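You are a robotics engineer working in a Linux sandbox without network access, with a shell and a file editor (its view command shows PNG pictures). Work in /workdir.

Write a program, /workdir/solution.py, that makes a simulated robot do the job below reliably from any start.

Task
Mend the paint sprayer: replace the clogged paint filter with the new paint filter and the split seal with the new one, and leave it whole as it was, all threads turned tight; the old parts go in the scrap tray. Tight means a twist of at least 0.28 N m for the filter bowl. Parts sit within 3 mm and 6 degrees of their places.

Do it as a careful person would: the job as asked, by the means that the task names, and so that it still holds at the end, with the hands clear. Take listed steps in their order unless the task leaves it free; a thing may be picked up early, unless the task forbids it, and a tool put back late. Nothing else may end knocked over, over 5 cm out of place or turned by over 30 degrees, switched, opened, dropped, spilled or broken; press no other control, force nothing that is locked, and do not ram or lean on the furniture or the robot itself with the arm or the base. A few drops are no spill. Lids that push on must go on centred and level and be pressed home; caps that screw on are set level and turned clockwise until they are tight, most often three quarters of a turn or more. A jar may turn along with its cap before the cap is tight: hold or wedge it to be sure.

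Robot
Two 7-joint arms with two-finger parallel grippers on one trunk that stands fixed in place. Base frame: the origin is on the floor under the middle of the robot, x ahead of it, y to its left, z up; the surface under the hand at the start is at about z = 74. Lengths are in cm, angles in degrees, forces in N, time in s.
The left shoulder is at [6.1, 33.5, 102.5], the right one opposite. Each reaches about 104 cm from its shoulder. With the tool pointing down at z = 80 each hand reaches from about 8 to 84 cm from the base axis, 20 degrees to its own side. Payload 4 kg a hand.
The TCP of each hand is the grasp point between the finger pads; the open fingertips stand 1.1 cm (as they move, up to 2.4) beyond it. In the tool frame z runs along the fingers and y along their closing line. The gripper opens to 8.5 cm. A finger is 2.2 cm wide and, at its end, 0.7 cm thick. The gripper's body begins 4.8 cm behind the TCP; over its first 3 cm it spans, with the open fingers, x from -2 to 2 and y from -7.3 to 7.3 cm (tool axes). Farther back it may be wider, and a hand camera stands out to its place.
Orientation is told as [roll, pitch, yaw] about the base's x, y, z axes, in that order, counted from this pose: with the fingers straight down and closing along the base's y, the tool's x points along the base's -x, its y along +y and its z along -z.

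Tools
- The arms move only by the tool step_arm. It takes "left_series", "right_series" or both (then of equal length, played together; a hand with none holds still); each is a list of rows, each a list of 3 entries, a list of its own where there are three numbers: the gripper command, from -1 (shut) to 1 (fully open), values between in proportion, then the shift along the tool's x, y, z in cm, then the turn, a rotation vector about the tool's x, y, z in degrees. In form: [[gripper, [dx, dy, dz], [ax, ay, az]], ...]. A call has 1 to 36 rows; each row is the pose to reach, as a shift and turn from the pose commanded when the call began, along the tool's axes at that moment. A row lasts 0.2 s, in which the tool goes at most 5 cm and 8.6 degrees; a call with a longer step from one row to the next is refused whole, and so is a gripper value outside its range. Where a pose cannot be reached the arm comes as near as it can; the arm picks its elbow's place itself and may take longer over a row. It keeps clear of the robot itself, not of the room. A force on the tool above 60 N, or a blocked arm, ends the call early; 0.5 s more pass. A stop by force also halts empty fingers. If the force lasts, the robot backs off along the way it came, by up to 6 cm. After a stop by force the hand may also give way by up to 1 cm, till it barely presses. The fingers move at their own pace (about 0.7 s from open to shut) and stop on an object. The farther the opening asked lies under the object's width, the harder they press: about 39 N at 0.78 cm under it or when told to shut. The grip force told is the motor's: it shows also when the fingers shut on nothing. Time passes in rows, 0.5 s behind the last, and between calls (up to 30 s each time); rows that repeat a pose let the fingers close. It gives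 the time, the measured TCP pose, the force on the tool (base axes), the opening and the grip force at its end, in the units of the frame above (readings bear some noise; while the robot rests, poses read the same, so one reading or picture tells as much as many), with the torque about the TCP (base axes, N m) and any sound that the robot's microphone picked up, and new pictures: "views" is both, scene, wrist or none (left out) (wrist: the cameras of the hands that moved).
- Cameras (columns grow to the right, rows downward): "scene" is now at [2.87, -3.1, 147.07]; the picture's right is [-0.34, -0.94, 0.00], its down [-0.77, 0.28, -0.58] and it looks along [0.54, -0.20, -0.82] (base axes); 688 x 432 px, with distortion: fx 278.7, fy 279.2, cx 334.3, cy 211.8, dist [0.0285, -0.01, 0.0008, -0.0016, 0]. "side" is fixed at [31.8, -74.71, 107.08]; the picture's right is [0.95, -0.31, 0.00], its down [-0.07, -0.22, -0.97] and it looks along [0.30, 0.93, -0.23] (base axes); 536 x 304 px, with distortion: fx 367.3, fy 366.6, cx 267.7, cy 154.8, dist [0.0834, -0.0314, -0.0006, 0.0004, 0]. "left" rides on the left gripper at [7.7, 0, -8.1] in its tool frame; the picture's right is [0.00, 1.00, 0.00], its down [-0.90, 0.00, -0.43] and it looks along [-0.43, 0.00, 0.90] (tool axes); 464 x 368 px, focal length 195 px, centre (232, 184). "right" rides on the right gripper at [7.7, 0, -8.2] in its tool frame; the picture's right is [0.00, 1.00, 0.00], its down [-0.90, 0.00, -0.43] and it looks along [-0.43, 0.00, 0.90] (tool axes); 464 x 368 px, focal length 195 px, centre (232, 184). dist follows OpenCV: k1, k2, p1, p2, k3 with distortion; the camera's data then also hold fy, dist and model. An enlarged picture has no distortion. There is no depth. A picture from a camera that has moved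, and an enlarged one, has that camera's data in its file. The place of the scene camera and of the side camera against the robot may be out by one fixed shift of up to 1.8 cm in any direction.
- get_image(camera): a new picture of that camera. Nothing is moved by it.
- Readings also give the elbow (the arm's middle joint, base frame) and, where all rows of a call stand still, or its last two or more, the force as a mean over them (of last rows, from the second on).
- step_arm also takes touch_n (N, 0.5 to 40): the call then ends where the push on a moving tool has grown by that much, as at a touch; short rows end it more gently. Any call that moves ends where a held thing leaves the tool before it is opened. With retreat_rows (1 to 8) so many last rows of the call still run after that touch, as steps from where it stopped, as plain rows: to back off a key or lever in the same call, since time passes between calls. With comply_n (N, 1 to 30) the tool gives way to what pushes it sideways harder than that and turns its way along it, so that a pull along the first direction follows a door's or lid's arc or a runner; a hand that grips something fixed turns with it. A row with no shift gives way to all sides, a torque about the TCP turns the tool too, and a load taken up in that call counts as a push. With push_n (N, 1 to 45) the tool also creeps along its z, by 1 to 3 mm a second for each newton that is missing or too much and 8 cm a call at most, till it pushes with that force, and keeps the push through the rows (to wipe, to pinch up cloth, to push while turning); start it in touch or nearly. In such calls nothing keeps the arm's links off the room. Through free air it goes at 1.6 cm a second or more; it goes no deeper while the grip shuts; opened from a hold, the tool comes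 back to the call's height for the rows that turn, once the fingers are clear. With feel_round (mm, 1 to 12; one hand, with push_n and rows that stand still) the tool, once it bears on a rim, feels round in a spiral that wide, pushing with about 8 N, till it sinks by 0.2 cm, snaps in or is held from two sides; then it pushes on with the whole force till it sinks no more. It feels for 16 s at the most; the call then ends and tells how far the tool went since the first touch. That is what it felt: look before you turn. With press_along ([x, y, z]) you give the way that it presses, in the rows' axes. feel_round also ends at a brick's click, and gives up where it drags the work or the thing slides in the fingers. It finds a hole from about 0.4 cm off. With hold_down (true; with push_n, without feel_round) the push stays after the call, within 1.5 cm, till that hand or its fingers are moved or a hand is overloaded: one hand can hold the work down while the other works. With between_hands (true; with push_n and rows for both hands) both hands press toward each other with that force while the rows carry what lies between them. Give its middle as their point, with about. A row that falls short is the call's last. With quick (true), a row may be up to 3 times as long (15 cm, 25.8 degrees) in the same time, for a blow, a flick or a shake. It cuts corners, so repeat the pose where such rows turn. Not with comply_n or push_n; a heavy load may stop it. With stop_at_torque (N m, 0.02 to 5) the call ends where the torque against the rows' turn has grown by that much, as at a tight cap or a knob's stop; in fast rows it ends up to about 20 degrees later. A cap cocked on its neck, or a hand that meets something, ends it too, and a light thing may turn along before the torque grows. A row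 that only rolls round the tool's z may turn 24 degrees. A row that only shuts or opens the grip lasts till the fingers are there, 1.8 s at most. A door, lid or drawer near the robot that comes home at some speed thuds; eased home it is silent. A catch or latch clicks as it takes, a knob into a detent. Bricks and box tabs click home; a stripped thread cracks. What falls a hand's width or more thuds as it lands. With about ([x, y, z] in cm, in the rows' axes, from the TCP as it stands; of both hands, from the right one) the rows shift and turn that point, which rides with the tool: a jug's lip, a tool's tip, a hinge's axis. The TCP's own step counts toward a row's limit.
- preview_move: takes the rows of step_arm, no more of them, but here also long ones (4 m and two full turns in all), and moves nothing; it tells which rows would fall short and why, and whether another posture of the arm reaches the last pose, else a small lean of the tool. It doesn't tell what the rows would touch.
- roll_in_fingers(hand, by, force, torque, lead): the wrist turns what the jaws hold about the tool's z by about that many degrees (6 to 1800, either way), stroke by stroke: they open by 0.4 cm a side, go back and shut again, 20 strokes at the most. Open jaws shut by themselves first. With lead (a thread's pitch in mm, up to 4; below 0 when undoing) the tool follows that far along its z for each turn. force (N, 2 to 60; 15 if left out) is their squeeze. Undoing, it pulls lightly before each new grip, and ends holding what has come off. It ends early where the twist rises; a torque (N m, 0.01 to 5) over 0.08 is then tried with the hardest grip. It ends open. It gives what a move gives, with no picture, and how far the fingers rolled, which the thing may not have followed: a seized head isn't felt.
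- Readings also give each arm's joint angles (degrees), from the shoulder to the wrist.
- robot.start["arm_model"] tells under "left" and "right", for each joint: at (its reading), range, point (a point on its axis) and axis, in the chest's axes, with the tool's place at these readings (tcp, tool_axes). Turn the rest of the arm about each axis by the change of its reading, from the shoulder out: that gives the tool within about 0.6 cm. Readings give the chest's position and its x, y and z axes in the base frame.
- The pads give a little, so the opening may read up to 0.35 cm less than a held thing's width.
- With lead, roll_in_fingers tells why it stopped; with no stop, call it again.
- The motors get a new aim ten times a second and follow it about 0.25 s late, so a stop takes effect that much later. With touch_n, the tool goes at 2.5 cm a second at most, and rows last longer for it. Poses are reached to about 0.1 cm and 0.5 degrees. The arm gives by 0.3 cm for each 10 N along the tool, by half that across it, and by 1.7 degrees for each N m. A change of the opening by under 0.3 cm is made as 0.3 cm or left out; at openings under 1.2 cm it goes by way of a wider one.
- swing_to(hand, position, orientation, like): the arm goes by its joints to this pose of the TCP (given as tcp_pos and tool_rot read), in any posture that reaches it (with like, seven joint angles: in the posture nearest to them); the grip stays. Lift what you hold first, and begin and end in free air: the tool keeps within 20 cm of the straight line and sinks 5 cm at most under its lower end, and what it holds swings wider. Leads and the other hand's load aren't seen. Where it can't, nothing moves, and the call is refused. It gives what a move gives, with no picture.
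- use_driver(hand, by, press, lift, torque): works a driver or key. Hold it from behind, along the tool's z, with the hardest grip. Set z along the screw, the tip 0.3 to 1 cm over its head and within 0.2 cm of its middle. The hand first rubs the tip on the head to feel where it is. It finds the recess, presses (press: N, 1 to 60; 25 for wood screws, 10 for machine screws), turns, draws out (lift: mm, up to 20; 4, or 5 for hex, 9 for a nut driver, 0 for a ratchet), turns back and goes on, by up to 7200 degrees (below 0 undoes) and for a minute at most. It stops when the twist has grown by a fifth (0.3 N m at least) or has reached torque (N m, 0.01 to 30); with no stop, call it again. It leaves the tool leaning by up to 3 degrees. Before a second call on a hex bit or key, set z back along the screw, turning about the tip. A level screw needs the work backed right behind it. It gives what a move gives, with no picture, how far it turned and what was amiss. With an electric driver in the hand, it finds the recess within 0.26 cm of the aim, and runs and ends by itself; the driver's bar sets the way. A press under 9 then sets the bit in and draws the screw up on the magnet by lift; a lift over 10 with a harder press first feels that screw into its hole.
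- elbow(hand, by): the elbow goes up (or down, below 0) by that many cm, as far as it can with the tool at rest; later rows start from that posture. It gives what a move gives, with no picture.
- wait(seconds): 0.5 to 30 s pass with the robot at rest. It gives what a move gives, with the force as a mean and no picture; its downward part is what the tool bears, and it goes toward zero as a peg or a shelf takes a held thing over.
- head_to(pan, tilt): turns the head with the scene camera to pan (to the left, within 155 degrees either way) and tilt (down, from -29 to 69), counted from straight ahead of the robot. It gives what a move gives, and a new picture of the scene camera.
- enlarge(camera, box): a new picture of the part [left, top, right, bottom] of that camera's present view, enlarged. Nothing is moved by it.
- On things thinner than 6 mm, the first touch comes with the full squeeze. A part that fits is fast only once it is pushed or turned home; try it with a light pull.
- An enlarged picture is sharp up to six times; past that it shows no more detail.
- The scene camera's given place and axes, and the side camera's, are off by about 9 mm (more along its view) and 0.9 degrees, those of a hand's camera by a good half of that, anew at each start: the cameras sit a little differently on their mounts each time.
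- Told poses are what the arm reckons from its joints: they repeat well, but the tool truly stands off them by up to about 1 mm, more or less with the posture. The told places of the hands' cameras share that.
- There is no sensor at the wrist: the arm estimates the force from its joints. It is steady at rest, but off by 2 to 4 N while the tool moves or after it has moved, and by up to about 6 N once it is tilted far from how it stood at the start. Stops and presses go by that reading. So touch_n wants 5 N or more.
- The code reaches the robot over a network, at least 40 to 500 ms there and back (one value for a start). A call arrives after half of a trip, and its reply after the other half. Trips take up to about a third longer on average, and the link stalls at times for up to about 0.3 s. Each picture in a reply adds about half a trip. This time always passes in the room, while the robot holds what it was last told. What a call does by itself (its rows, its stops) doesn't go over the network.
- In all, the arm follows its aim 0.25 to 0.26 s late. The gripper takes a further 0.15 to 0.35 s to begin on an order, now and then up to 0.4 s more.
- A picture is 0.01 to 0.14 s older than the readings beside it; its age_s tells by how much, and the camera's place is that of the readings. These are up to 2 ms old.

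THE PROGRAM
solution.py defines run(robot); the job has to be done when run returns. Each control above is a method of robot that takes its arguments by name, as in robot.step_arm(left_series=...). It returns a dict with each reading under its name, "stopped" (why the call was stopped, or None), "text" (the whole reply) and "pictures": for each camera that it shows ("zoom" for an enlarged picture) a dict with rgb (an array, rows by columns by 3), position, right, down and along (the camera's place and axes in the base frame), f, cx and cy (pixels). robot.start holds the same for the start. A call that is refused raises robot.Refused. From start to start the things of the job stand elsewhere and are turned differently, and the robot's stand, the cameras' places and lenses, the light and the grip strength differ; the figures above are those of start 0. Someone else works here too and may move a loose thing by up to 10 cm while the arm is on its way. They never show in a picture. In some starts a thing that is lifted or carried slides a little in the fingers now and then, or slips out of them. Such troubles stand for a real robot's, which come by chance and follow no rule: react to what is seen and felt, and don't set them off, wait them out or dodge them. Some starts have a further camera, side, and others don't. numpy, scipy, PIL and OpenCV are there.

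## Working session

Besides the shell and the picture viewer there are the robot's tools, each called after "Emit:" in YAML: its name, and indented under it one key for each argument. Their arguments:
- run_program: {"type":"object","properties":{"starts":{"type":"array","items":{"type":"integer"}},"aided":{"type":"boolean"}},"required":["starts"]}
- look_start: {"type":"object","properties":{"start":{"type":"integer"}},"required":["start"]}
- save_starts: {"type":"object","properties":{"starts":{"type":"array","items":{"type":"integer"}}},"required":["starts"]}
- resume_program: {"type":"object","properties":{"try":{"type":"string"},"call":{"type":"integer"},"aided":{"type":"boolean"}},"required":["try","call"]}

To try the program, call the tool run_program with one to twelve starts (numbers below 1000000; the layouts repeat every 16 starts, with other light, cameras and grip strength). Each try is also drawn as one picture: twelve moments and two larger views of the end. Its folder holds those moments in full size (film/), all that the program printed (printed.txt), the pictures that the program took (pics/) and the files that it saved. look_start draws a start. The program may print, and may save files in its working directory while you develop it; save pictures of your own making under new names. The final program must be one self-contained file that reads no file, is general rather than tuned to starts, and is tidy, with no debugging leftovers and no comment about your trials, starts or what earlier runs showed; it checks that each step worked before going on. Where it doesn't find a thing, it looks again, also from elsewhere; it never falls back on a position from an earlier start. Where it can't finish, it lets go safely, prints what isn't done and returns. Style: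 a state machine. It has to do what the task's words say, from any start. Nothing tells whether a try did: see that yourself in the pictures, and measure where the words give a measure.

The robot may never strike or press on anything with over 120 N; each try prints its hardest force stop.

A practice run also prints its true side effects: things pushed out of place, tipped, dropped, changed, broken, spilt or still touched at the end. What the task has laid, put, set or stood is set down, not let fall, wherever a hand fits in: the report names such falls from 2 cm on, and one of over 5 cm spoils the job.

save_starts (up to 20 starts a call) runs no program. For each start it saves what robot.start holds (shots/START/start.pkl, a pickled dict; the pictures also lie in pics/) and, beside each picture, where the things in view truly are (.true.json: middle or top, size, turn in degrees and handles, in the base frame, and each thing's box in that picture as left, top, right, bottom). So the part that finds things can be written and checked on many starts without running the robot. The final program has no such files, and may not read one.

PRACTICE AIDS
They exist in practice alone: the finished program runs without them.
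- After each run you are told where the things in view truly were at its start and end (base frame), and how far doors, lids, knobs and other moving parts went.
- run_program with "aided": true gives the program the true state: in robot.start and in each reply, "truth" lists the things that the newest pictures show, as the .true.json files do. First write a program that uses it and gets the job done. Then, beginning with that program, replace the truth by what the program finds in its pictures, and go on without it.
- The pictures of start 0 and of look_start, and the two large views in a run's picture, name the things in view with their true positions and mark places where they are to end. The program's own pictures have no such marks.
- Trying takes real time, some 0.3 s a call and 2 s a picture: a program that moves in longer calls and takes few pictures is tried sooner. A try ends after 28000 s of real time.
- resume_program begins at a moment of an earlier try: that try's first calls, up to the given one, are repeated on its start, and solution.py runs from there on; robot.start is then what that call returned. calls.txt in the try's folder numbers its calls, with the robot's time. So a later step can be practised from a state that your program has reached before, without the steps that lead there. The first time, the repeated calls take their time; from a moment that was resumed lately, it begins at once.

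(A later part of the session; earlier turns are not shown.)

```bash
cd /workdir && cat src/30_arm.py src/40_bench.py
```

```text
# ---------------------------------------------------------------- the arms

def fingertip(opening):
    """How far the fingertips stand beyond the TCP."""
    swing = -0.094 + opening / 11.43
    return 5.715 * np.sqrt(1 - swing ** 2) - 3.24


def hand_boxes(pose, opening):
    """The hand and the wrist as boxes."""
    half, tip = opening / 2, fingertip(opening)
    spans = [((-2.0, -4.0, -8.0), (2.0, 4.0, -4.8)),
             ((-3.7, -3.7, -16.0), (3.7, 3.7, -7.8)),
             ((-4.4, -4.4, -35.0), (4.4, 4.4, -16.0)),
             ((-5.5, -2.0, -11.8), (-3.0, 2.0, -7.4)),
             ((3.5, -4.7, -16.5), (8.2, 4.7, -13.2)),
             ((3.5, -1.0, -12.5), (7.0, 1.0, -9.0)),
             ((6.2, -2.2, -10.8), (9.8, 2.2, -7.4))]
    fingers = [(PAD_HALF_WIDTH, half, half + 0.7, tip - 3.75, tip),
               (0.8, half + 0.7, half + 1.3, tip - 3.75, tip - 1.0),
               (1.6, half + 0.3, half + 2.3, tip - 5.0, tip - 3.4),
               (2.0, half * 0.5, half + 3.1, -4.8, tip - 4.6),
               (1.6, 3.0, 6.0 + 0.15 * opening, -9.5 + 0.3 * (FULL_OPENING - opening), -4.2)]
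    for x, inner, outer, back, front in fingers:
        spans += [((-x, inner, back), (x, outer, front)), ((-x, -outer, back), (x, -inner, front))]
    return [Box("hand", pose, low, high) for low, high in spans]


@functools.lru_cache(maxsize=None)
def hand_points(tenths):
    """Points over the hand in its own frame, at an opening given in mm."""
    boxes = hand_boxes(Pose(np.zeros(3), np.eye(3)), tenths / 10)
    return np.concatenate([box.surface(1.1 if box.half.max() < 2.1 else 2.2 if box.half.max() < 5 else 4.4)
                           for box in boxes])


def split_attitude(R):
    """A tool orientation as its lean from straight down (a level rotation vector) and its heading."""
    lean = least_turn(-UP, R[:, 2])
    return turn_of(lean), heading_of(-(lean.T @ R)[:, 0])


def attitude(lean, heading):
    return turn(lean) @ turn(UP * heading) @ FINGERS_DOWN


def straight(start, goal, step=3.5, degrees=7.5):
    """The poses of a straight move."""
    count = max(np.linalg.norm(goal.p - start.p) / step, np.linalg.norm(turn_of(start.R.T @ goal.R)) / degrees)
    count = max(int(np.ceil(count)), 1)
    return [start.toward(goal, i / count) for i in range(1, count + 1)]


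class Arm:
    """One arm with its hand and camera."""

    def __init__(self, robot, side):
        self.robot, self.side = robot, side
        self.outward = 1.0 if side == "left" else -1.0
        start = robot.start
        model = start["arm_model"][side]
        chest = Pose(start["chest position"], np.array(start["chest axes"]).T)
        joints = chest.to_world(model["point"])
        self.shoulder = joints[1]
        self.upper, self.fore = np.linalg.norm(joints[3] - joints[1]), np.linalg.norm(joints[5] - joints[3])
        self.wrist_length = np.linalg.norm(chest.to_world(model["tcp"]) - joints[5])
        self.grip = 1.0
        still = {side + "_series": [[self.grip, [0, 0, 0], [0, 0, 0]]]}
        self.lens = dict(self.read(robot.step_arm(**still, views="wrist"))["pictures"][side])
        self.camera = self.pose.inverse().carrying(View(self.lens).told)
        self.mount = np.zeros(6)
        self.load = None
        self.rest = Pose(REST_PLACE * [1, self.outward, 1], attitude(np.zeros(3), REST_HEADING * self.outward))

    def read(self, reply):
        self.pose = Pose(reply[self.side + "_tcp_pos"],
                         Rotation.from_euler("xyz", reply[self.side + "_tool_rot"], degrees=True).as_matrix()
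                         @ FINGERS_DOWN)
        self.opening = reply[self.side + "_opening"]
        self.force = np.array(reply[self.side + "_contact_force"])
        self.torque = np.array(reply[self.side + "_wrist_torque"])
        self.joints = reply[self.side + "_joint angles"]
        self.roll = self.outward * self.joints[6]
        return reply

    # -- what the arm can reach

    def posture(self, pose):
        """Spare length of the arm, bend of the wrist, roll of the hand and twist of the forearm at a pose."""
        tool_z = pose.R[:, 2]
        span = pose.p - self.wrist_length * tool_z - self.shoulder
        length, longest = np.linalg.norm(span), self.upper + self.fore
        along = span / length
        usable = min(length, longest - 0.01)
        foot = (self.upper ** 2 - self.fore ** 2 + usable ** 2) / (2 * usable)
        side = unit(np.cross(UP, along))
        bulge = unit(np.cross(along, side) + 0.18 * self.outward * side)
        forearm = unit(usable * along - foot * along - np.sqrt(max(self.upper ** 2 - foot ** 2, 0)) * bulge)
        hinge = np.cross(forearm, tool_z)
        return (longest - length, angle_between(forearm, tool_z), wrapped(270 - heading_of(hinge @ pose.R)),
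                angle_between(hinge, np.cross(bulge, along)))

    def strain(self, pose):
        """Nought for an easy pose, infinite for one that is out of reach."""
        spare, bend, roll, twist = self.posture(pose)
        if spare < 1.2 or not 22 < bend < 111 or abs(roll) > 156 or twist > 115:
            return np.inf
        return (0.2 * max(4.0 - spare, 0) ** 2 + 0.015 * max(9.0 - spare, 0) ** 2
                + 0.005 * max(bend - 98, 38 - bend, 0) ** 2 + 0.001 * max(abs(roll) - 120, 0) ** 2
                + 0.003 * max(twist - 80, 0) ** 2)

    def drawn_in(self, pose, spare=2.0):
        """The pose, moved level toward the shoulder as far as its reach needs."""
        span = pose.p - self.wrist_length * pose.R[:, 2] - self.shoulder
        widest = np.sqrt(max((self.upper + self.fore - spare) ** 2 - span[2] ** 2, 1.0))
        level = at_height(span, 0)
        return pose.shifted(-unit(level) * max(np.linalg.norm(level) - widest, 0))

    def eye(self, pose):
        return pose.carrying(self.camera).to_world(self.mount[:3])

    # -- moving

    def follow(self, poses, hold=1, **options):
        """Plays the poses; gives the reason for an early stop, or None."""
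        poses = list(poses)
        while poses:
            start, rows = self.pose, []
            for pose in poses[:36 - hold]:
                turned = turn_of(start.R.T @ pose.R)
                if rows and np.linalg.norm(turned) > 160:
                    break
                rows.append([self.grip, start.to_local(pose.p).tolist(), turned.tolist()])
            poses = poses[len(rows):]
            reply = self.read(self.robot.step_arm(**{self.side + "_series": rows + rows[-1:] * hold},
                                                  views="none", **options))
            if reply["stopped"]:
                return reply["stopped"]
            if "out of reach" in reply["text"] and np.linalg.norm(start.to_world(rows[-1][1]) - self.pose.p) > 0.6:
                return "the way is out of reach"
        return None

    def go(self, poses, **options):
        stop = self.follow(poses, **options)
        if stop:
            raise Setback(f"the {self.side} hand was stopped: {stop}")

    def shift(self, by, step=2.5, **options):
        self.go(straight(self.pose, self.pose.shifted(by), step), **options)

    def settle(self, goal, within=0.02):
        """Trims the pose in free air till it reads as the goal."""
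        for _ in range(4):
            if (np.linalg.norm(goal.p - self.pose.p) < within
                    and np.linalg.norm(turn_of(self.pose.R.T @ goal.R)) < 10 * within):
                return
            self.go(straight(self.pose, goal, 1.5))

    def feel(self, by, newtons=6.0, step=0.15):
        """Moves gently till a touch; tells whether there was one."""
        return self.follow(straight(self.pose, self.pose.shifted(by), step), touch_n=newtons) is not None

    def feel_round(self, millimetres):
        """Presses lightly down and feels in a spiral for the way in."""
        self.follow([self.pose], hold=2, push_n=8, feel_round=millimetres, press_along=(-UP @ self.pose.R).tolist())

    def roll_part(self, degrees, **options):
        """Turns the threaded part between the fingers; gives how far they rolled, and why they stopped."""
        reply = self.read(self.robot.roll_in_fingers(hand=self.side, by=degrees, force=30,
                                                     lead=THREAD_PITCH_MM * int(np.sign(degrees)), **options))
        self.grip = min(self.opening / FULL_OPENING * 2 - 1, 1.0)
        return abs(reply["fingers rolled"]), reply["stopped"] or ""

    def set_opening(self, width):
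        self.grip = float(np.clip(width / FULL_OPENING * 2 - 1, -1, 1))
        self.follow([self.pose], hold=2)

    def holding(self):
        """Whether there is a load between the fingers."""
        return self.load is not None and -0.6 < self.opening - 2 * self.load.radius < 0.4

    def check_hold(self):
        if self.load is not None and not self.holding():
            raise Setback(f"the {self.load.name} is not in the fingers")

    def unwind(self):
        """At rest, takes up the usual posture if the joints stand far from it."""
        if np.abs(np.subtract(self.joints, REST_JOINTS)).max() > 70:
            log('UNWIND',self.side,self.joints)
            self.swing_to_rest()

    def swing_to_rest(self):
        angles = Rotation.from_matrix(self.rest.R @ FINGERS_DOWN).as_euler("xyz", degrees=True)
        self.read(self.robot.swing_to(hand=self.side, position=self.rest.p.tolist(), orientation=angles.tolist(),
                                      like=REST_JOINTS))

    # -- looking

    def look(self, points=None, past_load=True):
        """A picture from the hand's camera, enlarged on the points if there are any."""
        if points is None:
            picture = self.robot.get_image(camera=self.side)["pictures"][self.side]
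        else:
            whole = View(self.lens)
            whole.told = self.pose.carrying(self.camera)
            whole.remount(self.mount)
            picture = enlarged(self.robot, self.side, whole, points)
        view = View(picture, self.mount)
        view.tool = view.told.carrying(self.camera.inverse())
        view.blockers = hand_boxes(view.tool, self.opening)
        if past_load and self.load is not None:
            view.blockers.append(self.load.carried(view.tool))
        return view


def enlarged(robot, camera, whole, points):
    height, width = whole.rgb.shape[:2]
    pixels, size = whole.project(points), np.array([width, height])
    half = np.clip((pixels.max(0) - pixels.min(0)) / 2, size / 12, size / 2)
    middle = np.clip((pixels.max(0) + pixels.min(0)) / 2, half, size - half)
    box = [int(v) for v in np.concatenate([middle - half, middle + half])]
    return robot.enlarge(camera=camera, box=box)["pictures"]["zoom"]


def ball(centre, radius):
    return centre + radius * np.vstack([np.eye(3), -np.eye(3)])


# ---------------------------------------------------------------- the bench

def filter_at(name, centre, axis=UP):
    return Cylinder(name, centre, axis, FILTER_RADIUS, FILTER_LENGTH)


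def seal_at(name, centre, axis=UP):
    return Cylinder(name, centre, axis, SEAL_RADIUS, SEAL_THICKNESS)


def bowl_at(centre, axis=UP):
    return Cylinder("bowl", centre, axis, CAP_RADIUS, BOWL_LENGTH)


def post(name, foot, radius, low, high):
    return Cylinder(name, foot + UP * (low + high) / 2, UP, radius, high - low)


class Bench:
    """What is known of the things on the bench."""

    def __init__(self):
        self.sprayer = self.block = self.tray = self.front = None
        self.parts = {}
        self.missing = {}           # for each part whose place is in doubt, where to look first
        self.clear_ground()

    def neck(self, height):
        return self.sprayer.p + UP * height

    def home(self, name, foot=None):
        """A part as it sits in the whole sprayer, whose neck has its foot there."""
        foot = self.sprayer.p if foot is None else foot
        if name == "bowl":
            return bowl_at(foot + UP * (BOWL_HOME + BOWL_LENGTH / 2))
        if "filter" in name:
            return filter_at(name, foot + UP * (NECK_SEAT + FILTER_LENGTH / 2))
        return seal_at(name, foot + UP * (NECK_SEAT + SEAL_THICKNESS / 2))

    def on_neck(self, part):
        return flat_distance(part.centre, self.sprayer.p) < 1.5 and part.axis[2] > 0.8

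    def at_home(self, part):
        home = self.home(part.name).centre
        return (flat_distance(part.centre, home) < 0.5 and abs(part.centre[2] - home[2]) < 0.45
                and angle_between(part.axis, UP) < 7)

    def in_tray(self, point):
        return self.tray is not None and np.abs(self.tray.to_local(point)[:2]).max() < TRAY_HALF - TRAY_WALL

    def level_under(self, point):
        """The height of the level that lies under a point."""
        tops = [box.top() for box in self.solids() if isinstance(box, Box) and box.top() < point[2] + 0.3
                and box.distance(at_height(point, box.top() - 0.05)) < 0]
        return max(tops + [BENCH_Z + TRAY_FLOOR * self.in_tray(point)])

    def record(self, part):
        """Notes a part's place, set square on what bears it if it stands or lies very nearly so."""
        upright = part.axis[2] > 0.5
        axis = UP if upright else unit(at_height(part.axis, 0))
        height = self.level_under(part.centre) + (part.length / 2 if upright else part.radius)
        if angle_between(axis, part.axis) < 7 and abs(height - part.centre[2]) < 0.6 and not self.on_neck(part):
            part = part.placed(at_height(part.centre, height), axis)
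        self.parts[part.name] = part
        self.missing.pop(part.name, None)
        self.claim(ball(part.centre, 2.0))

    def doubt(self, name, *places):
        """Has a part looked for again, first where it was last known and at these places."""
        last = [self.parts.pop(name).centre] if name in self.parts else []
        self.missing[name] = last + list(places) + self.missing.get(name, [])

    def solids(self, without=()):
        solids = [Box("bench", level_pose(UP * BENCH_Z, 0), (-200, -200, -20), (200, 200, 0))]
        if self.sprayer is not None:
            solids += [Box(name, self.sprayer, low, high) for name, (low, high) in SPRAYER_BOXES.items()]
            solids += [post("neck", self.sprayer.p, *step) for step in NECK_STEPS]
        if self.block is not None:
            solids += [Box("block", self.block, *BLOCK_BOX),
                       post("peg", self.block.p, PEG_RADIUS, 0, PEG_SHOULDER + SEAL_THICKNESS),
                       post("socket", self.block.to_world([SOCKET_AT, 0, 0]), SOCKET_RADIUS, 0, SOCKET_TOP)]
        if self.tray is not None:
            solids += [Box("tray", Pose(self.tray.p, self.tray.R @ turn(UP * side)),
                           (TRAY_HALF - TRAY_WALL, -TRAY_HALF, 0), (TRAY_HALF, TRAY_HALF, TRAY_HEIGHT))
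                       for side in (0, 90, 180, 270)]
        return [solid for solid in solids + list(self.parts.values()) if solid.name not in without]

    def cruising_height(self):
        """A height that clears everything on the bench."""
        if self.sprayer is None or self.missing:
            return BENCH_Z + TALLEST + 1.5
        return max(solid.top() for solid in self.solids()) + 2.5

    def claim(self, points):
        """Widens the ground that the job's things are known to cover."""
        self.ground = np.concatenate([self.ground, np.atleast_2d(points)[:, :2]])

    def outside(self, points, before=0.0):
        """How far points lie beyond that ground, with a strip before it added."""
        corners = np.concatenate([self.ground, self.ground - [before, 0.0]]).astype(np.float32)
        corners = cv2.convexHull(corners, clockwise=False)[:, 0].astype(float)
        sides = unit(np.roll(corners, -1, 0) - corners)
        normals = np.column_stack([sides[:, 1], -sides[:, 0]])
        return (points[..., :2] @ normals.T - np.sum(corners * normals, 1)).max(-1)

    def clear_ground(self):
        self.ground = np.zeros((0, 2))


# ---------------------------------------------------------------- planning

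def body_of(opening, load=None):
    """Points over the hand and what it holds, in the tool's frame."""
    points = hand_points(int(round(opening * 10)))
    return points if load is None else np.concatenate([points, load.surface(1.0)])


def raised(pose, body, height):
    return pose.shifted(UP * max(height - pose.to_world(body)[:, 2].min(), 0))


def subdivided(corners):
    return [pose for start, goal in zip(corners, corners[1:]) for pose in straight(start, goal)]


def load_for(part, slant, bite):
    """The part in the tool's frame when it is gripped near its top, bite from the fingertips.

    With a slant above nought the hand leans so that its camera is on the upper side."""
    axis = np.array([np.sin(np.radians(slant)), 0, -np.cos(np.radians(slant))])
    centre = UP * (fingertip(2 * part.radius) - bite) - axis * max(part.length / 2 - 1.3, 0)
    return Cylinder(part.name, centre, axis, part.radius, part.length)


def aligned(pose, load, target):
    """The nearest pose that has the load where the target is."""
    R = least_turn(pose.R @ load.axis, target.axis) @ pose.R
    return Pose(target.centre - R @ load.centre, R)


def holding_poses(load, target):
    """The poses all round the target's axis that have the load there, with the fingers pointing downward."""
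    closing = unit([0, 1, 0] - load.axis * load.axis[1])
    in_tool = np.column_stack([np.cross(closing, load.axis), closing, load.axis])
    frame = turn(UP * heading_of(target.axis)) @ turn([0, angle_between(UP, target.axis), 0])
    step = 15 if target.axis[2] > 0.5 or load.name == "bowl" else 180
    turns = [frame @ turn(UP * spin) @ in_tool.T for spin in range(0, 360, step)]
    return [Pose(target.centre - R @ load.centre, R) for R in turns if R[2, 2] < -0.5]


class Planner:
    """Weighs poses and routes against the bench."""

    def __init__(self, bench):
        self.bench = bench

    def risk(self, poses, body, without=()):
        """Nought where the body stays well clear at all the poses, infinite where it touches."""
        points = np.concatenate([pose.to_world(body) for pose in poses])
        unknown = np.minimum(self.bench.outside(points, 14.0), BENCH_Z + UNKNOWN_HEIGHT - points[:, 2]).max()
        risk = 0.1 * max(unknown - 3.0, 0) ** 2
        points = points[points[:, 2] < BENCH_Z + TALLEST + 2]
        for solid in self.bench.solids(without) if len(points) else ():
            room = solid.distance(points).min()
            if room < 0.05:
                return np.inf
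            risk += max(2.0 - room, 0) ** 2 / (room + 0.1)
        return risk

    def climb(self, arm, pose, body):
        """The poses from this one up to the cruising height."""
        rise = raised(pose, body, self.bench.cruising_height()).p[2] - pose.p[2]
        return [pose] + [arm.drawn_in(pose.shifted(UP * h), min(2.0, arm.posture(pose)[0]))
                         for h in np.linspace(0, rise, int(np.ceil(rise / 2.8)) + 1)[1:]]

    def sweep(self, arm, start, goal, body=None):
        """Poses from start to goal, the hand rolling the way round that its wrist allows.

        With a body, they keep it at the cruising height."""
        (lean0, heading0), (lean1, heading1) = split_attitude(start.R), split_attitude(goal.R)
        spare = min(2.0, arm.posture(start)[0], arm.posture(goal)[0])
        height, short, best = self.bench.cruising_height(), wrapped(heading1 - heading0), None
        for swing in (short, short - 360 * np.sign(short)):
            count = np.ceil(max(np.linalg.norm(goal.p - start.p) / 3.2,
                                np.hypot(swing, np.linalg.norm(lean1 - lean0)) / 6.5, 1))
            poses = [Pose(start.p + s * (goal.p - start.p), attitude(lean0 + s * (lean1 - lean0), heading0 + s * swing))
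                     for s in np.linspace(0, 1, int(count) + 1)]
            poses[1:-1] = [arm.drawn_in(pose if body is None else raised(pose, body, height), spare)
                           for pose in poses[1:-1]]
            rolls = np.unwrap([arm.roll] + [arm.posture(pose)[2] for pose in poses], period=360)
            if best is None or abs(rolls[-1]) < best[0] - 20:
                best = abs(rolls[-1]), poses
        return best[1]

    def route(self, arm, goal):
        """Straight to a near goal if the way is free; else up, across and down."""
        body = body_of(arm.opening, arm.load)
        if np.linalg.norm(goal.p - arm.pose.p) < 8:
            direct = self.sweep(arm, arm.pose, goal)
            if self.risk(direct, body) < self.risk([arm.pose, goal], body) + 0.3 < np.inf:
                return subdivided(direct)
        up, down = self.climb(arm, arm.pose, body), self.climb(arm, goal, body)[::-1]
        return subdivided(up[:-1] + self.sweep(arm, up[-1], down[0], body) + down[1:])

    def effort(self, arm, pose):
        """A small cost for the way to a pose."""
        return 0.01 * np.linalg.norm(pose.p - arm.pose.p) + 0.002 * abs(arm.posture(pose)[2] - arm.roll)

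    def best_pose(self, arm, load, targets, rise, limit=np.inf):
        """The (cost, pose, target) that is best for taking or leaving the load at one of the (cost, target)s.

        The hand comes and goes straight down and up by rise."""
        width, best = 2 * load.radius, (limit, None, None)
        hand = np.concatenate([body_of(width)[::2], body_of(width + FINGER_ROOM)])
        laden = body_of(width, load)
        options = [(cost + arm.strain(pose) + arm.strain(pose.shifted(UP * rise)) + self.effort(arm, pose), pose, target)
                   for cost, target in targets for pose in holding_poses(load, target)]
        for cost, pose, target in sorted(options, key=lambda option: option[0]):
            if cost >= best[0]:
                break
            cost += self.risk([pose, pose.shifted(UP * 2.0)], hand, [load.name])
            if cost < best[0]:
                climb = self.climb(arm, pose.shifted(UP * rise), laden)
                cost += 0.5 * self.risk(climb, hand[::2], [load.name])
                best = min(best, (cost, pose, target), key=lambda option: option[0])
        return best

    def best_grip(self, arms, parts, grips, targets, rises):
        """The (arm, load, pose, part) that is best for taking one of the parts to one of the targets, or None.

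        grips are (cost, slant, bite); rises are for the taking and the leaving."""
        least, best = np.inf, None
        for (cost, slant, bite), arm in itertools.product(sorted(grips), arms):
            load = load_for(parts[0], slant, bite)
            taking, pose, part = self.best_pose(arm, load, [(cost, part) for part in parts], rises[0], least)
            if pose is not None:
                leaving, there, _ = self.best_pose(arm, load, targets, rises[1], least - taking)
                if there is not None:
                    least, best = taking + leaving, (arm, load, pose, part)
        return best

    def viewpoints(self, arm, point, radius, eyes):
        """Each (cost, pose, eye's number) that puts the camera at one of the eyes with a free view round the point."""
        body, found = body_of(arm.opening, arm.load), []
        lowest = self.bench.cruising_height()
        leans = [np.zeros(3)] + [size * turn(UP * way)[0] for size in (14, 28) for way in range(0, 360, 60)]
        for lean, heading in itertools.product(leans, range(0, 360, 30)):
            R = attitude(lean, heading)
            hang = (body @ R[2]).min()
            for k, eye in enumerate(eyes):
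                pose = Pose(eye - R @ arm.camera.to_world(arm.mount[:3]), R)
                x, y, z = (point - eye) @ R
                wide = np.degrees(radius / np.linalg.norm(point - eye))
                if (pose.p[2] + hang > lowest and -15 + wide < np.degrees(np.arctan2(-x, z)) < 30 - wide
                        and abs(np.degrees(np.arctan2(y, z))) < 42 - wide):
                    cost = arm.strain(pose)
                    if cost < np.inf:
                        found.append((cost + self.risk([pose], body[::3]), pose, k))
        return found

    def eyes_over(self, point, radius, slopes):
        """Places for a camera, above a point and aside from it by these slopes."""
        height = max(self.bench.cruising_height() + 13.5 - point[2], 2.9 * radius)
        return [point + height * (UP + slope * turn(UP * way)[0])
                for slope in slopes for way in (range(0, 360, 60) if slope else (0,))]

    def calibration_poses(self, arm, point, count=6):
        """Views of a point that tell the most about the camera's mount, in the order of the wrist's roll."""
        options = self.viewpoints(arm, point, 3.0, self.eyes_over(point, 3.0, (0, 0.3, 0.6)))
        options = [(cost, pose) for cost, pose, _ in options if cost < 2.0]
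        if len(options) < count:
            return []

        def swayed(seen):
            return np.hstack([-np.eye(3), np.radians(np.cross(np.eye(3), seen))])

        lessons = []
        for _, pose in options:
            camera = pose.carrying(arm.camera)
            x, y, z = seen = camera.to_local(point)
            lens = np.array([[1, 0, -x / z], [0, 1, -y / z], [0, 0, 0.25]]) / 0.04
            slopes = lens @ np.hstack([swayed(seen), camera.R.T])
            lessons.append(slopes.T @ slopes)
        wanted = np.vstack([swayed(arm.camera.to_local([0, 0, depth])) for depth in (0, 8, 20)])
        known, chosen = np.diag(np.concatenate([MOUNT_SPREAD, [3.0, 3.0, 0.1]]) ** -2), []
        for _ in range(count):
            doubt = np.einsum("ij,njk,ik->n", wanted, np.linalg.inv(known + np.array(lessons))[:, :6, :6], wanted)
            best = int(np.argmin(np.log(doubt) + 0.03 * np.array([cost for cost, _ in options])))
            known = known + lessons.pop(best)
            chosen.append(options.pop(best)[1])
        return sorted(chosen, key=lambda pose: abs(arm.posture(pose)[2] - 180 * np.sign(arm.roll)))
```

```bash
cd /workdir && cat src/10_geometry.py src/52_find2.py dev_log.py dev_job.py dev_drop.py; cat /tmp/x.py; cat /tmp/stop.py
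```

```text
# ---------------------------------------------------------------- geometry

def unit(v):
    v = np.asarray(v, float)
    return v / np.maximum(np.linalg.norm(v, axis=-1, keepdims=True), 1e-12)


def turn(vector_deg):
    return Rotation.from_rotvec(np.asarray(vector_deg, float), degrees=True).as_matrix()


def turn_of(matrix):
    return Rotation.from_matrix(matrix).as_rotvec(degrees=True)


def angle_between(a, b):
    return float(np.degrees(np.arccos(np.clip(np.dot(unit(a), unit(b)), -1, 1))))


def least_turn(a, b):
    """The smallest rotation that takes direction a to direction b."""
    return turn(unit(np.cross(a, b)) * angle_between(a, b))


def frame_about(axis):
    """A rotation whose z is the given axis."""
    axis = unit(axis)
    if axis[2] < -0.99:
        return least_turn(-UP, axis) @ FINGERS_DOWN
    return least_turn(UP, axis)


def flat_distance(a, b):
    return float(np.hypot(a[0] - b[0], a[1] - b[1]))


def at_height(point, z):
    return np.array([point[0], point[1], z], float)


class Pose:
    """A place and an orientation."""

    def __init__(self, p, R):
        self.p, self.R = np.array(p, float), np.array(R, float)

    def to_world(self, points):
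        return np.asarray(points, float) @ self.R.T + self.p

    def to_local(self, points):
        return (np.asarray(points, float) - self.p) @ self.R

    def shifted(self, by):
        return Pose(self.p + by, self.R)

    def toward(self, other, share):
        return Pose(self.p + share * (other.p - self.p),
                    self.R @ turn(share * turn_of(self.R.T @ other.R)))

    def carrying(self, other):
        """The pose that other, given in this frame, has outside it."""
        return Pose(self.to_world(other.p), self.R @ other.R)

    def inverse(self):
        return Pose(-self.p @ self.R, self.R.T)


def level_pose(place, heading):
    return Pose(place, turn(UP * heading))


def heading_of(direction):
    return float(np.degrees(np.arctan2(direction[1], direction[0])))


def wrapped(angle):
    return (angle + 180.0) % 360.0 - 180.0


class Box:
    def __init__(self, name, pose, low, high):
        low, high = np.array(low, float), np.array(high, float)
        self.name, self.half = name, (high - low) / 2
        self.pose = Pose(pose.to_world((low + high) / 2), pose.R)

    def distance(self, points):
        over = np.abs(self.pose.to_local(points)) - self.half
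        return np.linalg.norm(np.maximum(over, 0), axis=-1) + np.minimum(over.max(-1), 0)

    def top(self):
        return self.pose.p[2] + np.abs(self.pose.R[2]) @ self.half

    def surface(self, spacing):
        ticks = [np.linspace(-h, h, int(np.ceil(2 * h / spacing)) + 1) for h in self.half]
        grid = np.array(list(itertools.product(*ticks)))
        return self.pose.to_world(grid[np.isclose(np.abs(grid), self.half).any(1)])


class Cylinder:
    def __init__(self, name, centre, axis, radius, length):
        self.name, self.centre, self.axis = name, np.array(centre, float), unit(axis)
        self.radius, self.length = radius, length

    def distance(self, points):
        offset = points - self.centre
        along = offset @ self.axis
        wide = np.sqrt(np.maximum(np.sum(offset * offset, -1) - along ** 2, 0)) - self.radius
        long = np.abs(along) - self.length / 2
        return np.hypot(np.maximum(wide, 0), np.maximum(long, 0)) + np.minimum(np.maximum(wide, long), 0)

    def top(self):
        rise = min(abs(self.axis[2]), 1.0)
        return self.centre[2] + rise * self.length / 2 + np.sqrt(1 - rise ** 2) * self.radius

    def end(self, sign):
        return self.centre + sign * self.axis * self.length / 2

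    def placed(self, centre, axis=UP):
        return Cylinder(self.name, centre, axis, self.radius, self.length)

    def carried(self, pose):
        """The cylinder, given in the pose's frame, as it stands outside it."""
        return self.placed(pose.to_world(self.centre), pose.R @ self.axis)

    def surface(self, spacing):
        levels = np.linspace(-0.5, 0.5, int(np.ceil(self.length / spacing)) + 1) * self.length
        count = max(8, int(2 * np.pi * self.radius / spacing))
        return np.concatenate([rim(self.centre + h * self.axis, self.axis, self.radius, count)[0] for h in levels])


def rim(centre, axis, radius, count=72):
    """Points of a circle, and their outward directions."""
    angles = np.linspace(0, 2 * np.pi, count, endpoint=False)
    out = np.column_stack([np.cos(angles), np.sin(angles), np.zeros(count)]) @ frame_about(axis).T
    return centre + radius * out, out


def in_sight(eye, points, solids, spare=0.35):
    """Which points the eye sees past the solids; the last bit of each ray is spared."""
    rays = points - eye
    lengths = np.linalg.norm(rays, axis=-1, keepdims=True)
    gone = np.full_like(lengths, 2.6)
    clear = np.ones(lengths.shape, bool)
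    for _ in range(70 if solids else 0):
        live = (clear & (gone < lengths - spare))[..., 0]
        if not live.any():
            break
        here = eye + rays[live] / lengths[live] * gone[live]
        room = np.min([solid.distance(here) for solid in solids], axis=0)[:, None]
        clear[live] = room > 0
        gone[live] += np.maximum(room, 0.2)
    return clear[..., 0]


# ---------------------------------------------------------------- the cameras and the fixtures

def solve_mount(views, marks, centre):
    """The camera's mount and the ring's middle, from the pixels at which the views show it."""
    def misses(x):
        for view in views:
            view.remount(x[:6])
        off = [(view.project(x[6:]) - mark) / view.scale_at(x[6:]) / 0.05 for view, mark in zip(views, marks)]
        return np.concatenate(off + [x[:6] / MOUNT_SPREAD, (x[6:] - centre) / [3.0, 3.0, 0.2]])

    fit = least_squares(misses, np.concatenate([np.zeros(6), centre]))
    return fit.x[:6], fit.x[6:], np.abs(misses(fit.x)[:2 * len(views)]).max() * 0.05


def refine_mount(views, mount, centre):
    """The same from the ring's whole outline."""
    def model(x, view):
        view.remount(x[:6])
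        return ring_edge(view.pose.p, seal_at("new seal", x[6:]))

    numbers, _ = fit_edges(views, "orange", model, np.concatenate([mount, centre]),
                           np.concatenate([MOUNT_SPREAD, [1.0, 1.0, 0.1]]), (0.2, 0.1, 0.05))
    return numbers[:6], numbers[6:]


def spot_gearboxes(view):
    """The middles and headings of the green patches that have the gearbox's size, the best first."""
    found, chosen = [], []
    for patch in itertools.chain(*(view.patches("green", cooling) for cooling in (0.0, 0.06, 0.12, -0.06))):
        middle, long, short, heading = footprint(view, patch, BENCH_Z + 10.5)
        filled = len(patch) / max(cv2.contourArea(cv2.convexHull(patch.astype(np.float32))), 1)
        if 7.0 < short and long < 19.0 and filled > 0.6 and np.hypot(*middle[:2]) < FARTHEST:
            found.append((abs(short - 9.5) + 6 * max(1 - filled, 0), middle, heading))
    for _, middle, heading in sorted(found, key=lambda entry: entry[0]):
        if all(flat_distance(middle, other) > 5.0 for other, _ in chosen):
            chosen.append((middle, heading))
    return chosen


def fit_level_box(view, layer, pose, corners, rounding, reaches):
    """A level box's pose fitted near a guess, and the share of its outline that the picture bears out."""
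    def pose_of(x):
        return level_pose([x[0], x[1], pose.p[2]], x[2])

    numbers, shares = fit_edges([view], layer, lambda x, _: box_edge(view.pose.p, Box("", pose_of(x), *corners), rounding),
                                [*pose.p[:2], heading_of(pose.R[:, 0])], [3.0, 3.0, 15.0], reaches)
    return pose_of(numbers), shares[0]


def find_disc(view, near, rims, half, step=0.12):
    """The middle of some level rims (radius, depth), sought within half of near, and how well they show."""
    edge = join_edges([circle_edge(near - UP * depth, UP, radius, 40) for radius, depth in rims])
    shifts = level_grid(half, step)
    scores = match_edge(view, edge, shifts, 0.6 * step)
    return near + shifts[scores.argmax()], scores.max()


def find_sprayer(view):
    """The pose of the sprayer, with its bowl on, from a view from above; or None."""
    corners = np.array(SPRAYER_BOXES["gearbox"])
    for middle, heading in spot_gearboxes(view)[:2]:
        found = []
        for quarter in range(4):
            R = turn(UP * (heading + 90 * quarter))
            guess = Pose(at_height(middle - R @ corners.mean(0), BENCH_Z), R)
            pose, share = fit_level_box(view, "green", guess, corners, GEARBOX_ROUNDING, (1.5, 0.7, 0.3))
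            top, score = find_disc(view, pose.p + UP * (BOWL_HOME + BOWL_LENGTH), CAP_RIMS[:2], 1.2)
            found.append((score * (share > 0.4), pose, top))
        _, pose, top = max(found, key=lambda entry: entry[0])
        bowl, share = measure_bowl(view, bowl_at(top - UP * BOWL_LENGTH / 2), 0.2, 0.1, 0.01)
        log('bowl share',round(share,2),bowl.end(1))
        if share > 0.58:
            swing = heading_of(pose.to_world(corners.mean(0)) - bowl.centre) - heading_of(corners.mean(0))
            return level_pose(at_height(bowl.centre, BENCH_Z), swing)
    return None


def find_block(view, ring):
    """The pose of the block on whose peg the ring lies, or None."""
    top = np.array([(x, y, BLOCK_BOX[1][2]) for x in np.arange(3.0, 8.6, 0.5) for y in (-2.3, -1.9, 1.9, 2.3)])
    poses = [level_pose(at_height(ring, BENCH_Z), heading) for heading in range(0, 360, 4)]
    pixels = view.project(np.array([pose.to_world(top) for pose in poses]))
    brightness = np.where(view.inside(pixels), sample(view.layer("colour")[..., 1], pixels), 0).mean(1)
    pose, share = fit_level_box(view, "colour", poses[brightness.argmax()], BLOCK_BOX, 0.05, (0.5, 0.2))
    return pose if share > 0.45 and flat_distance(pose.p, ring) < 0.8 else None


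def spot_tray(view):
    """A rough pose of the red tray, or None."""
    for patch in view.patches("red")[:3]:
        middle, long, short, heading = footprint(view, patch, BENCH_Z + TRAY_HEIGHT - 0.7)
        if 8.0 < short and 11.0 < long < 20.0:
            return level_pose(at_height(middle, BENCH_Z), heading)
    return None


def find_tray(view):
    guess = spot_tray(view)
    if guess is None:
        return None
    pose, share = fit_level_box(view, "red", guess, TRAY_BOX, 0.2, (1.5, 0.7, 0.3))
    return pose if share > 0.55 else None


def neck_edge(eye, foot, covered):
    """The rims of the neck; covered leaves out those under the seal."""
    parts = [circle_edge(foot + UP * height, UP, radius, 48) for radius, height in NECK_TOP_RIMS]
    for radius, height in () if covered else NECK_SIDE_RIMS:
        points, tangents, out, _ = circle_edge(foot + UP * height, UP, radius, 48)
        parts.append((points, tangents, out, out @ unit(at_height(eye - foot, 0)) > 0.1))
    return join_edges(parts)


def measure_neck(view, foot, covered, half=0.5):
    """The foot of the open neck, sought level within half of a guess, and how much of it shows."""
    points, tangents, out, shown = neck_edge(view.pose.p, foot, covered)
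    shown = shown & view.sees(points)
    if shown.sum() < 40:
        return foot, 0.0
    shifts = level_grid(half, 0.04)
    foot = foot + shifts[match_edge(view, (points, tangents, out, shown), shifts, 0.03).argmax()]
    numbers, shares = fit_edges([view], "colour", lambda x, _: neck_edge(view.pose.p, foot + [*x, 0], covered),
                                [0, 0], [0.1, 0.1], (0.06, 0.04))
    return foot + [*numbers, 0], shares[0]


def plain_room(view, centre, half, solids):
    """Places on the bench round centre, and how far plain bench shows round each.

    The bench's colour is taken from beside the solids that stand on it."""
    step = 0.4
    image, places, shown = level_map(view, view.layer("colour"), at_height(centre, BENCH_Z), half, step)
    shown &= view.sees(places)
    apart = np.min([solid.distance(places) for solid in solids], axis=0)
    sure = shown & (apart > 1.5) & (apart < 6.0)
    sure[sure] = in_sight(view.pose.p, places[sure], solids)
    if sure.sum() < 100:
        return places, np.zeros(shown.shape)
    light = image.mean(2)
    tint = image - light[..., None]
    grain = np.hypot(*np.gradient(cv2.GaussianBlur(light, (0, 0), 0.8)))
    plain = (shown & (np.linalg.norm(tint - np.median(tint[sure], axis=0), axis=2) < 0.1)
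             & (np.abs(light - np.median(light[sure]) - 0.05) < 0.4) & (grain < 0.05))
    plain = cv2.medianBlur(np.pad(plain, 2).astype(np.uint8), 3)
    room = cv2.distanceTransform(plain, cv2.DIST_L2, 5)[2:-2, 2:-2] * step
    _, patches = cv2.connectedComponents((room > 0.7).astype(np.uint8))
    return places, room * np.isin(patches, np.flatnonzero(np.bincount(patches[sure]) > 20))


# ================= dev only
import builtins, json, time as _time, traceback, pickle
_T0=_time.time()
np.set_printoptions(precision=2,suppress=True,linewidth=200)
def log(*a):
    with open('log.txt','a') as f: builtins.print(f'[{DEV.n:3d} {DEV.t:6.1f} {_time.process_time():5.1f}]',*a,file=f)
def print(*a):
    log('PRINT',*a); builtins.print(*a)
class DEV:
    n=0; t=0.0; truth={}; robot=None
class Tap:
    def __init__(s,robot): s._r=robot; s.start=robot.start; s.Refused=robot.Refused; s._truth(robot.start); DEV.robot=s
    def _truth(s,o):
        for x in o.get('truth') or []:
            if 'size' in x and 'centre' in x: DEV.truth[x['name']]=x
    def __getattr__(s,k):
        f=getattr(s._r,k)
        def g(**kw):
            DEV.n+=1
            o=f(**kw); DEV.t=o.get('time',DEV.t); s._truth(o)
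            if k in('roll_in_fingers',) or (o.get('stopped') and 'as much as was asked' not in o['stopped']) or 'out of reach' in o['text'] or 'sound' in o['text'] or 'heard' in o['text']:
                log(k,{a:b for a,b in kw.items() if 'series' not in a},'->',[l for l in o['text'].split('\n') if not l.startswith(('left_','right_','chest','head','time')) and 'joints allow' not in l and 'truth' not in l[:12]][:4])
            return o
        return g
_look=Arm.look
def look(self,points=None,**k):
    v=_look(self,points,**k); v.n=DEV.n
    import sys
    tag='/'.join(sys._getframe(k).f_code.co_name for k in (3,2,1))
    with open('views.jsonl','a') as f: f.write(json.dumps(dict(n=DEV.n,tag=tag,side=self.side,mount=list(self.mount),opening=self.opening,tool=[v.tool.p.tolist(),v.tool.R.tolist()],pos=v.told.p.tolist(),f=v.focal[0],
        load=None if self.load is None else [self.load.name,self.load.centre.tolist(),self.load.axis.tolist()],truth=DEV.truth))+'\n')
    return v
Arm.look=look
def _tr(n):
    k={'bowl':'filter bowl','new filter':'new paint filter','old filter':'clogged paint filter','old seal':'split seal'}.get(n,n); t=DEV.truth.get(k)
    return None if t is None else (t['centre'],t['tilt'])
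_bg=Planner.best_grip
def best_grip(self,arms,parts,*a):
    r=_bg(self,arms,parts,*a)
    if r: log('GRIP',parts[0].name,r[0].side,'slant',round(np.degrees(np.arcsin(r[1].axis[0]))),'at',r[2].p,'lean',np.round(split_attitude(r[2].R)[0][:2]),'hd',round(split_attitude(r[2].R)[1]),'posture',np.round(r[0].posture(r[2]),1),'risk',round(self.risk([r[2]],body_of(2*r[1].radius+FINGER_ROOM),[r[1].name]),1),'part',r[3].centre,'truth',_tr(parts[0].name))
    return r
Planner.best_grip=best_grip
_ho=Worker.hover_over
def hover_over(self,arm,*a):
    r=_ho(self,arm,*a); t=arm.load.carried(r); log('HOVER',arm.load.name,t.centre,t.axis,'lean',np.round(split_attitude(r.R)[0][:2]),'hd',round(split_attitude(r.R)[1]),'posture',np.round(arm.posture(r),1),'risk',round(self.planner.risk([r],body_of(2*arm.load.radius+FINGER_ROOM)),1),'open',arm.opening); return r
Worker.hover_over=hover_over
_lo=Worker.lower
def lower(self,arm,*a):
    r=_lo(self,arm,*a); log('LOWER gap',round(r,2),'F',arm.force,'open',arm.opening); return r
Worker.lower=lower
def run(robot):
    try: Job(Tap(robot)).run()
    except Exception: log(traceback.format_exc()); raise

def _snap(job,state):
    if state in('decide','survey'): return
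    for a in job.arms: a.robot=None
    r,job.robot=job.robot,None
    with open(f'snap_{DEV.n}_{state}.pkl','wb') as f: pickle.dump(_plain(job.__dict__),f)
    job.robot=r
    for a in job.arms: a.robot=r
def _plain(o,memo=None):
    memo={} if memo is None else memo
    if id(o) in memo: return memo[id(o)]
    if type(o).__name__ in('Pose','Box','Cylinder','Arm','Bench','Planner','View'):
        d=memo[id(o)]={'__cls':type(o).__name__}; d.update({k:({} if k=='layers' else _plain(v,memo)) for k,v in o.__dict__.items()}); return d
    if isinstance(o,dict) and type(o) is dict: return {k:_plain(v,memo) for k,v in o.items()}
    if isinstance(o,(list,tuple)): return type(o)(_plain(v,memo) for v in o)
    if isinstance(o,dict): return dict(o)
    return o
def _live(o,memo):
    if isinstance(o,dict) and '__cls' in o:
        if id(o) not in memo:
            x=memo[id(o)]=object.__new__(globals()[o['__cls']]); x.__dict__.update({k:_live(v,memo) for k,v in o.items() if k!='__cls'})
        return memo[id(o)]
    if isinstance(o,dict): return {k:_live(v,memo) for k,v in o.items()}
    if isinstance(o,(list,tuple)): return type(o)(_live(v,memo) for v in o)
    return o
_go=Looker.travel
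def travel(self,arm,goal):
    _go(self,arm,goal); m=arm.posture(arm.pose)
    if arm.joints[5]<15 or abs(m[2]-arm.roll)>35 or abs(arm.joints[4])>110: log('POSTURE',arm.side,arm.pose.p,arm.joints,np.round(m))
Looker.travel=travel
RESUME=None
def run(robot):
    try:
        if RESUME is None: job=Job(Tap(robot)); job.run()
        else:
            job=object.__new__(Job); job.__dict__.update(_live(pickle.loads(RESUME[0]),{})); job.robot=Tap(robot); DEV.n=RESUME[2]
            for a in job.arms: a.robot=job.robot
            job.run(RESUME[1])
    except Exception: log(traceback.format_exc()); raise

# ===== dev: lets go of parts on purpose
DROPS=[]   # (name, nth carry, fraction or None for random, lean)
STOP_AFTER_LOCATE=False
_seen=collections.Counter()
_tv=Looker.travel
def travel(self,arm,goal):
    if arm.load is not None and np.linalg.norm(goal.p-arm.pose.p)>5:
        name=arm.load.name; _seen[name]+=1
        for n,k,frac,lean in DROPS:
            if (n,k)==(name,_seen[name]):
                rng=np.random.default_rng(int(abs(sum(DEV.robot.start['left_joint angles'])*10))+len(n))
                for other in self.arms:
                    if other is not arm: self.park(other)
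                poses=self.planner.route(arm,goal)
                f=rng.uniform(0.15,0.95) if frac is None else frac
                k=max(int(f*len(poses)),1)
                if k>4: arm.go(poses[:k-4]); poses=poses[k-4:]; k=4
                poses=poses[:k+2]
                if lean:
                    arm.go(poses[:k]); w=turn(UP*rng.uniform(0,360))[0]*lean
                    arm.go(straight(arm.pose,Pose(arm.pose.p+UP*1.0,turn(w)@arm.pose.R))); poses=[arm.pose]*3; k=1
                s=arm.pose; wide=(2*arm.load.radius+0.6)/FULL_OPENING*2-1
                rows=[[arm.grip if i<k-2 else wide,s.to_local(p.p).tolist(),turn_of(s.R.T@p.R).tolist()] for i,p in enumerate(poses)]
                arm.read(arm.robot.step_arm(**{arm.side+'_series':rows+rows[-1:]*2},views='none'))
                arm.follow([arm.pose],hold=3)
                log('DROPPED',name,round(f,2),arm.load.carried(arm.pose).centre)
                raise Setback('dev drop')
    _tv(self,arm,goal)
Looker.travel=travel
_loc=Looker.locate
def locate(self,name):
    r=_loc(self,name); log('LOCATED',name,r,self.bench.parts[name].centre if r else '',self.bench.parts[name].axis if r else '','truth',_tr(name))
    if STOP_AFTER_LOCATE and _seen: raise SystemExit
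    return r
Looker.locate=locate
_run=run
def run(robot):
    for n in ('old filter','old seal','new seal','new filter'): DROPS.append((n,1,None,0))
    _run(robot)
Job.scrap_filter=lambda self:'end'
```

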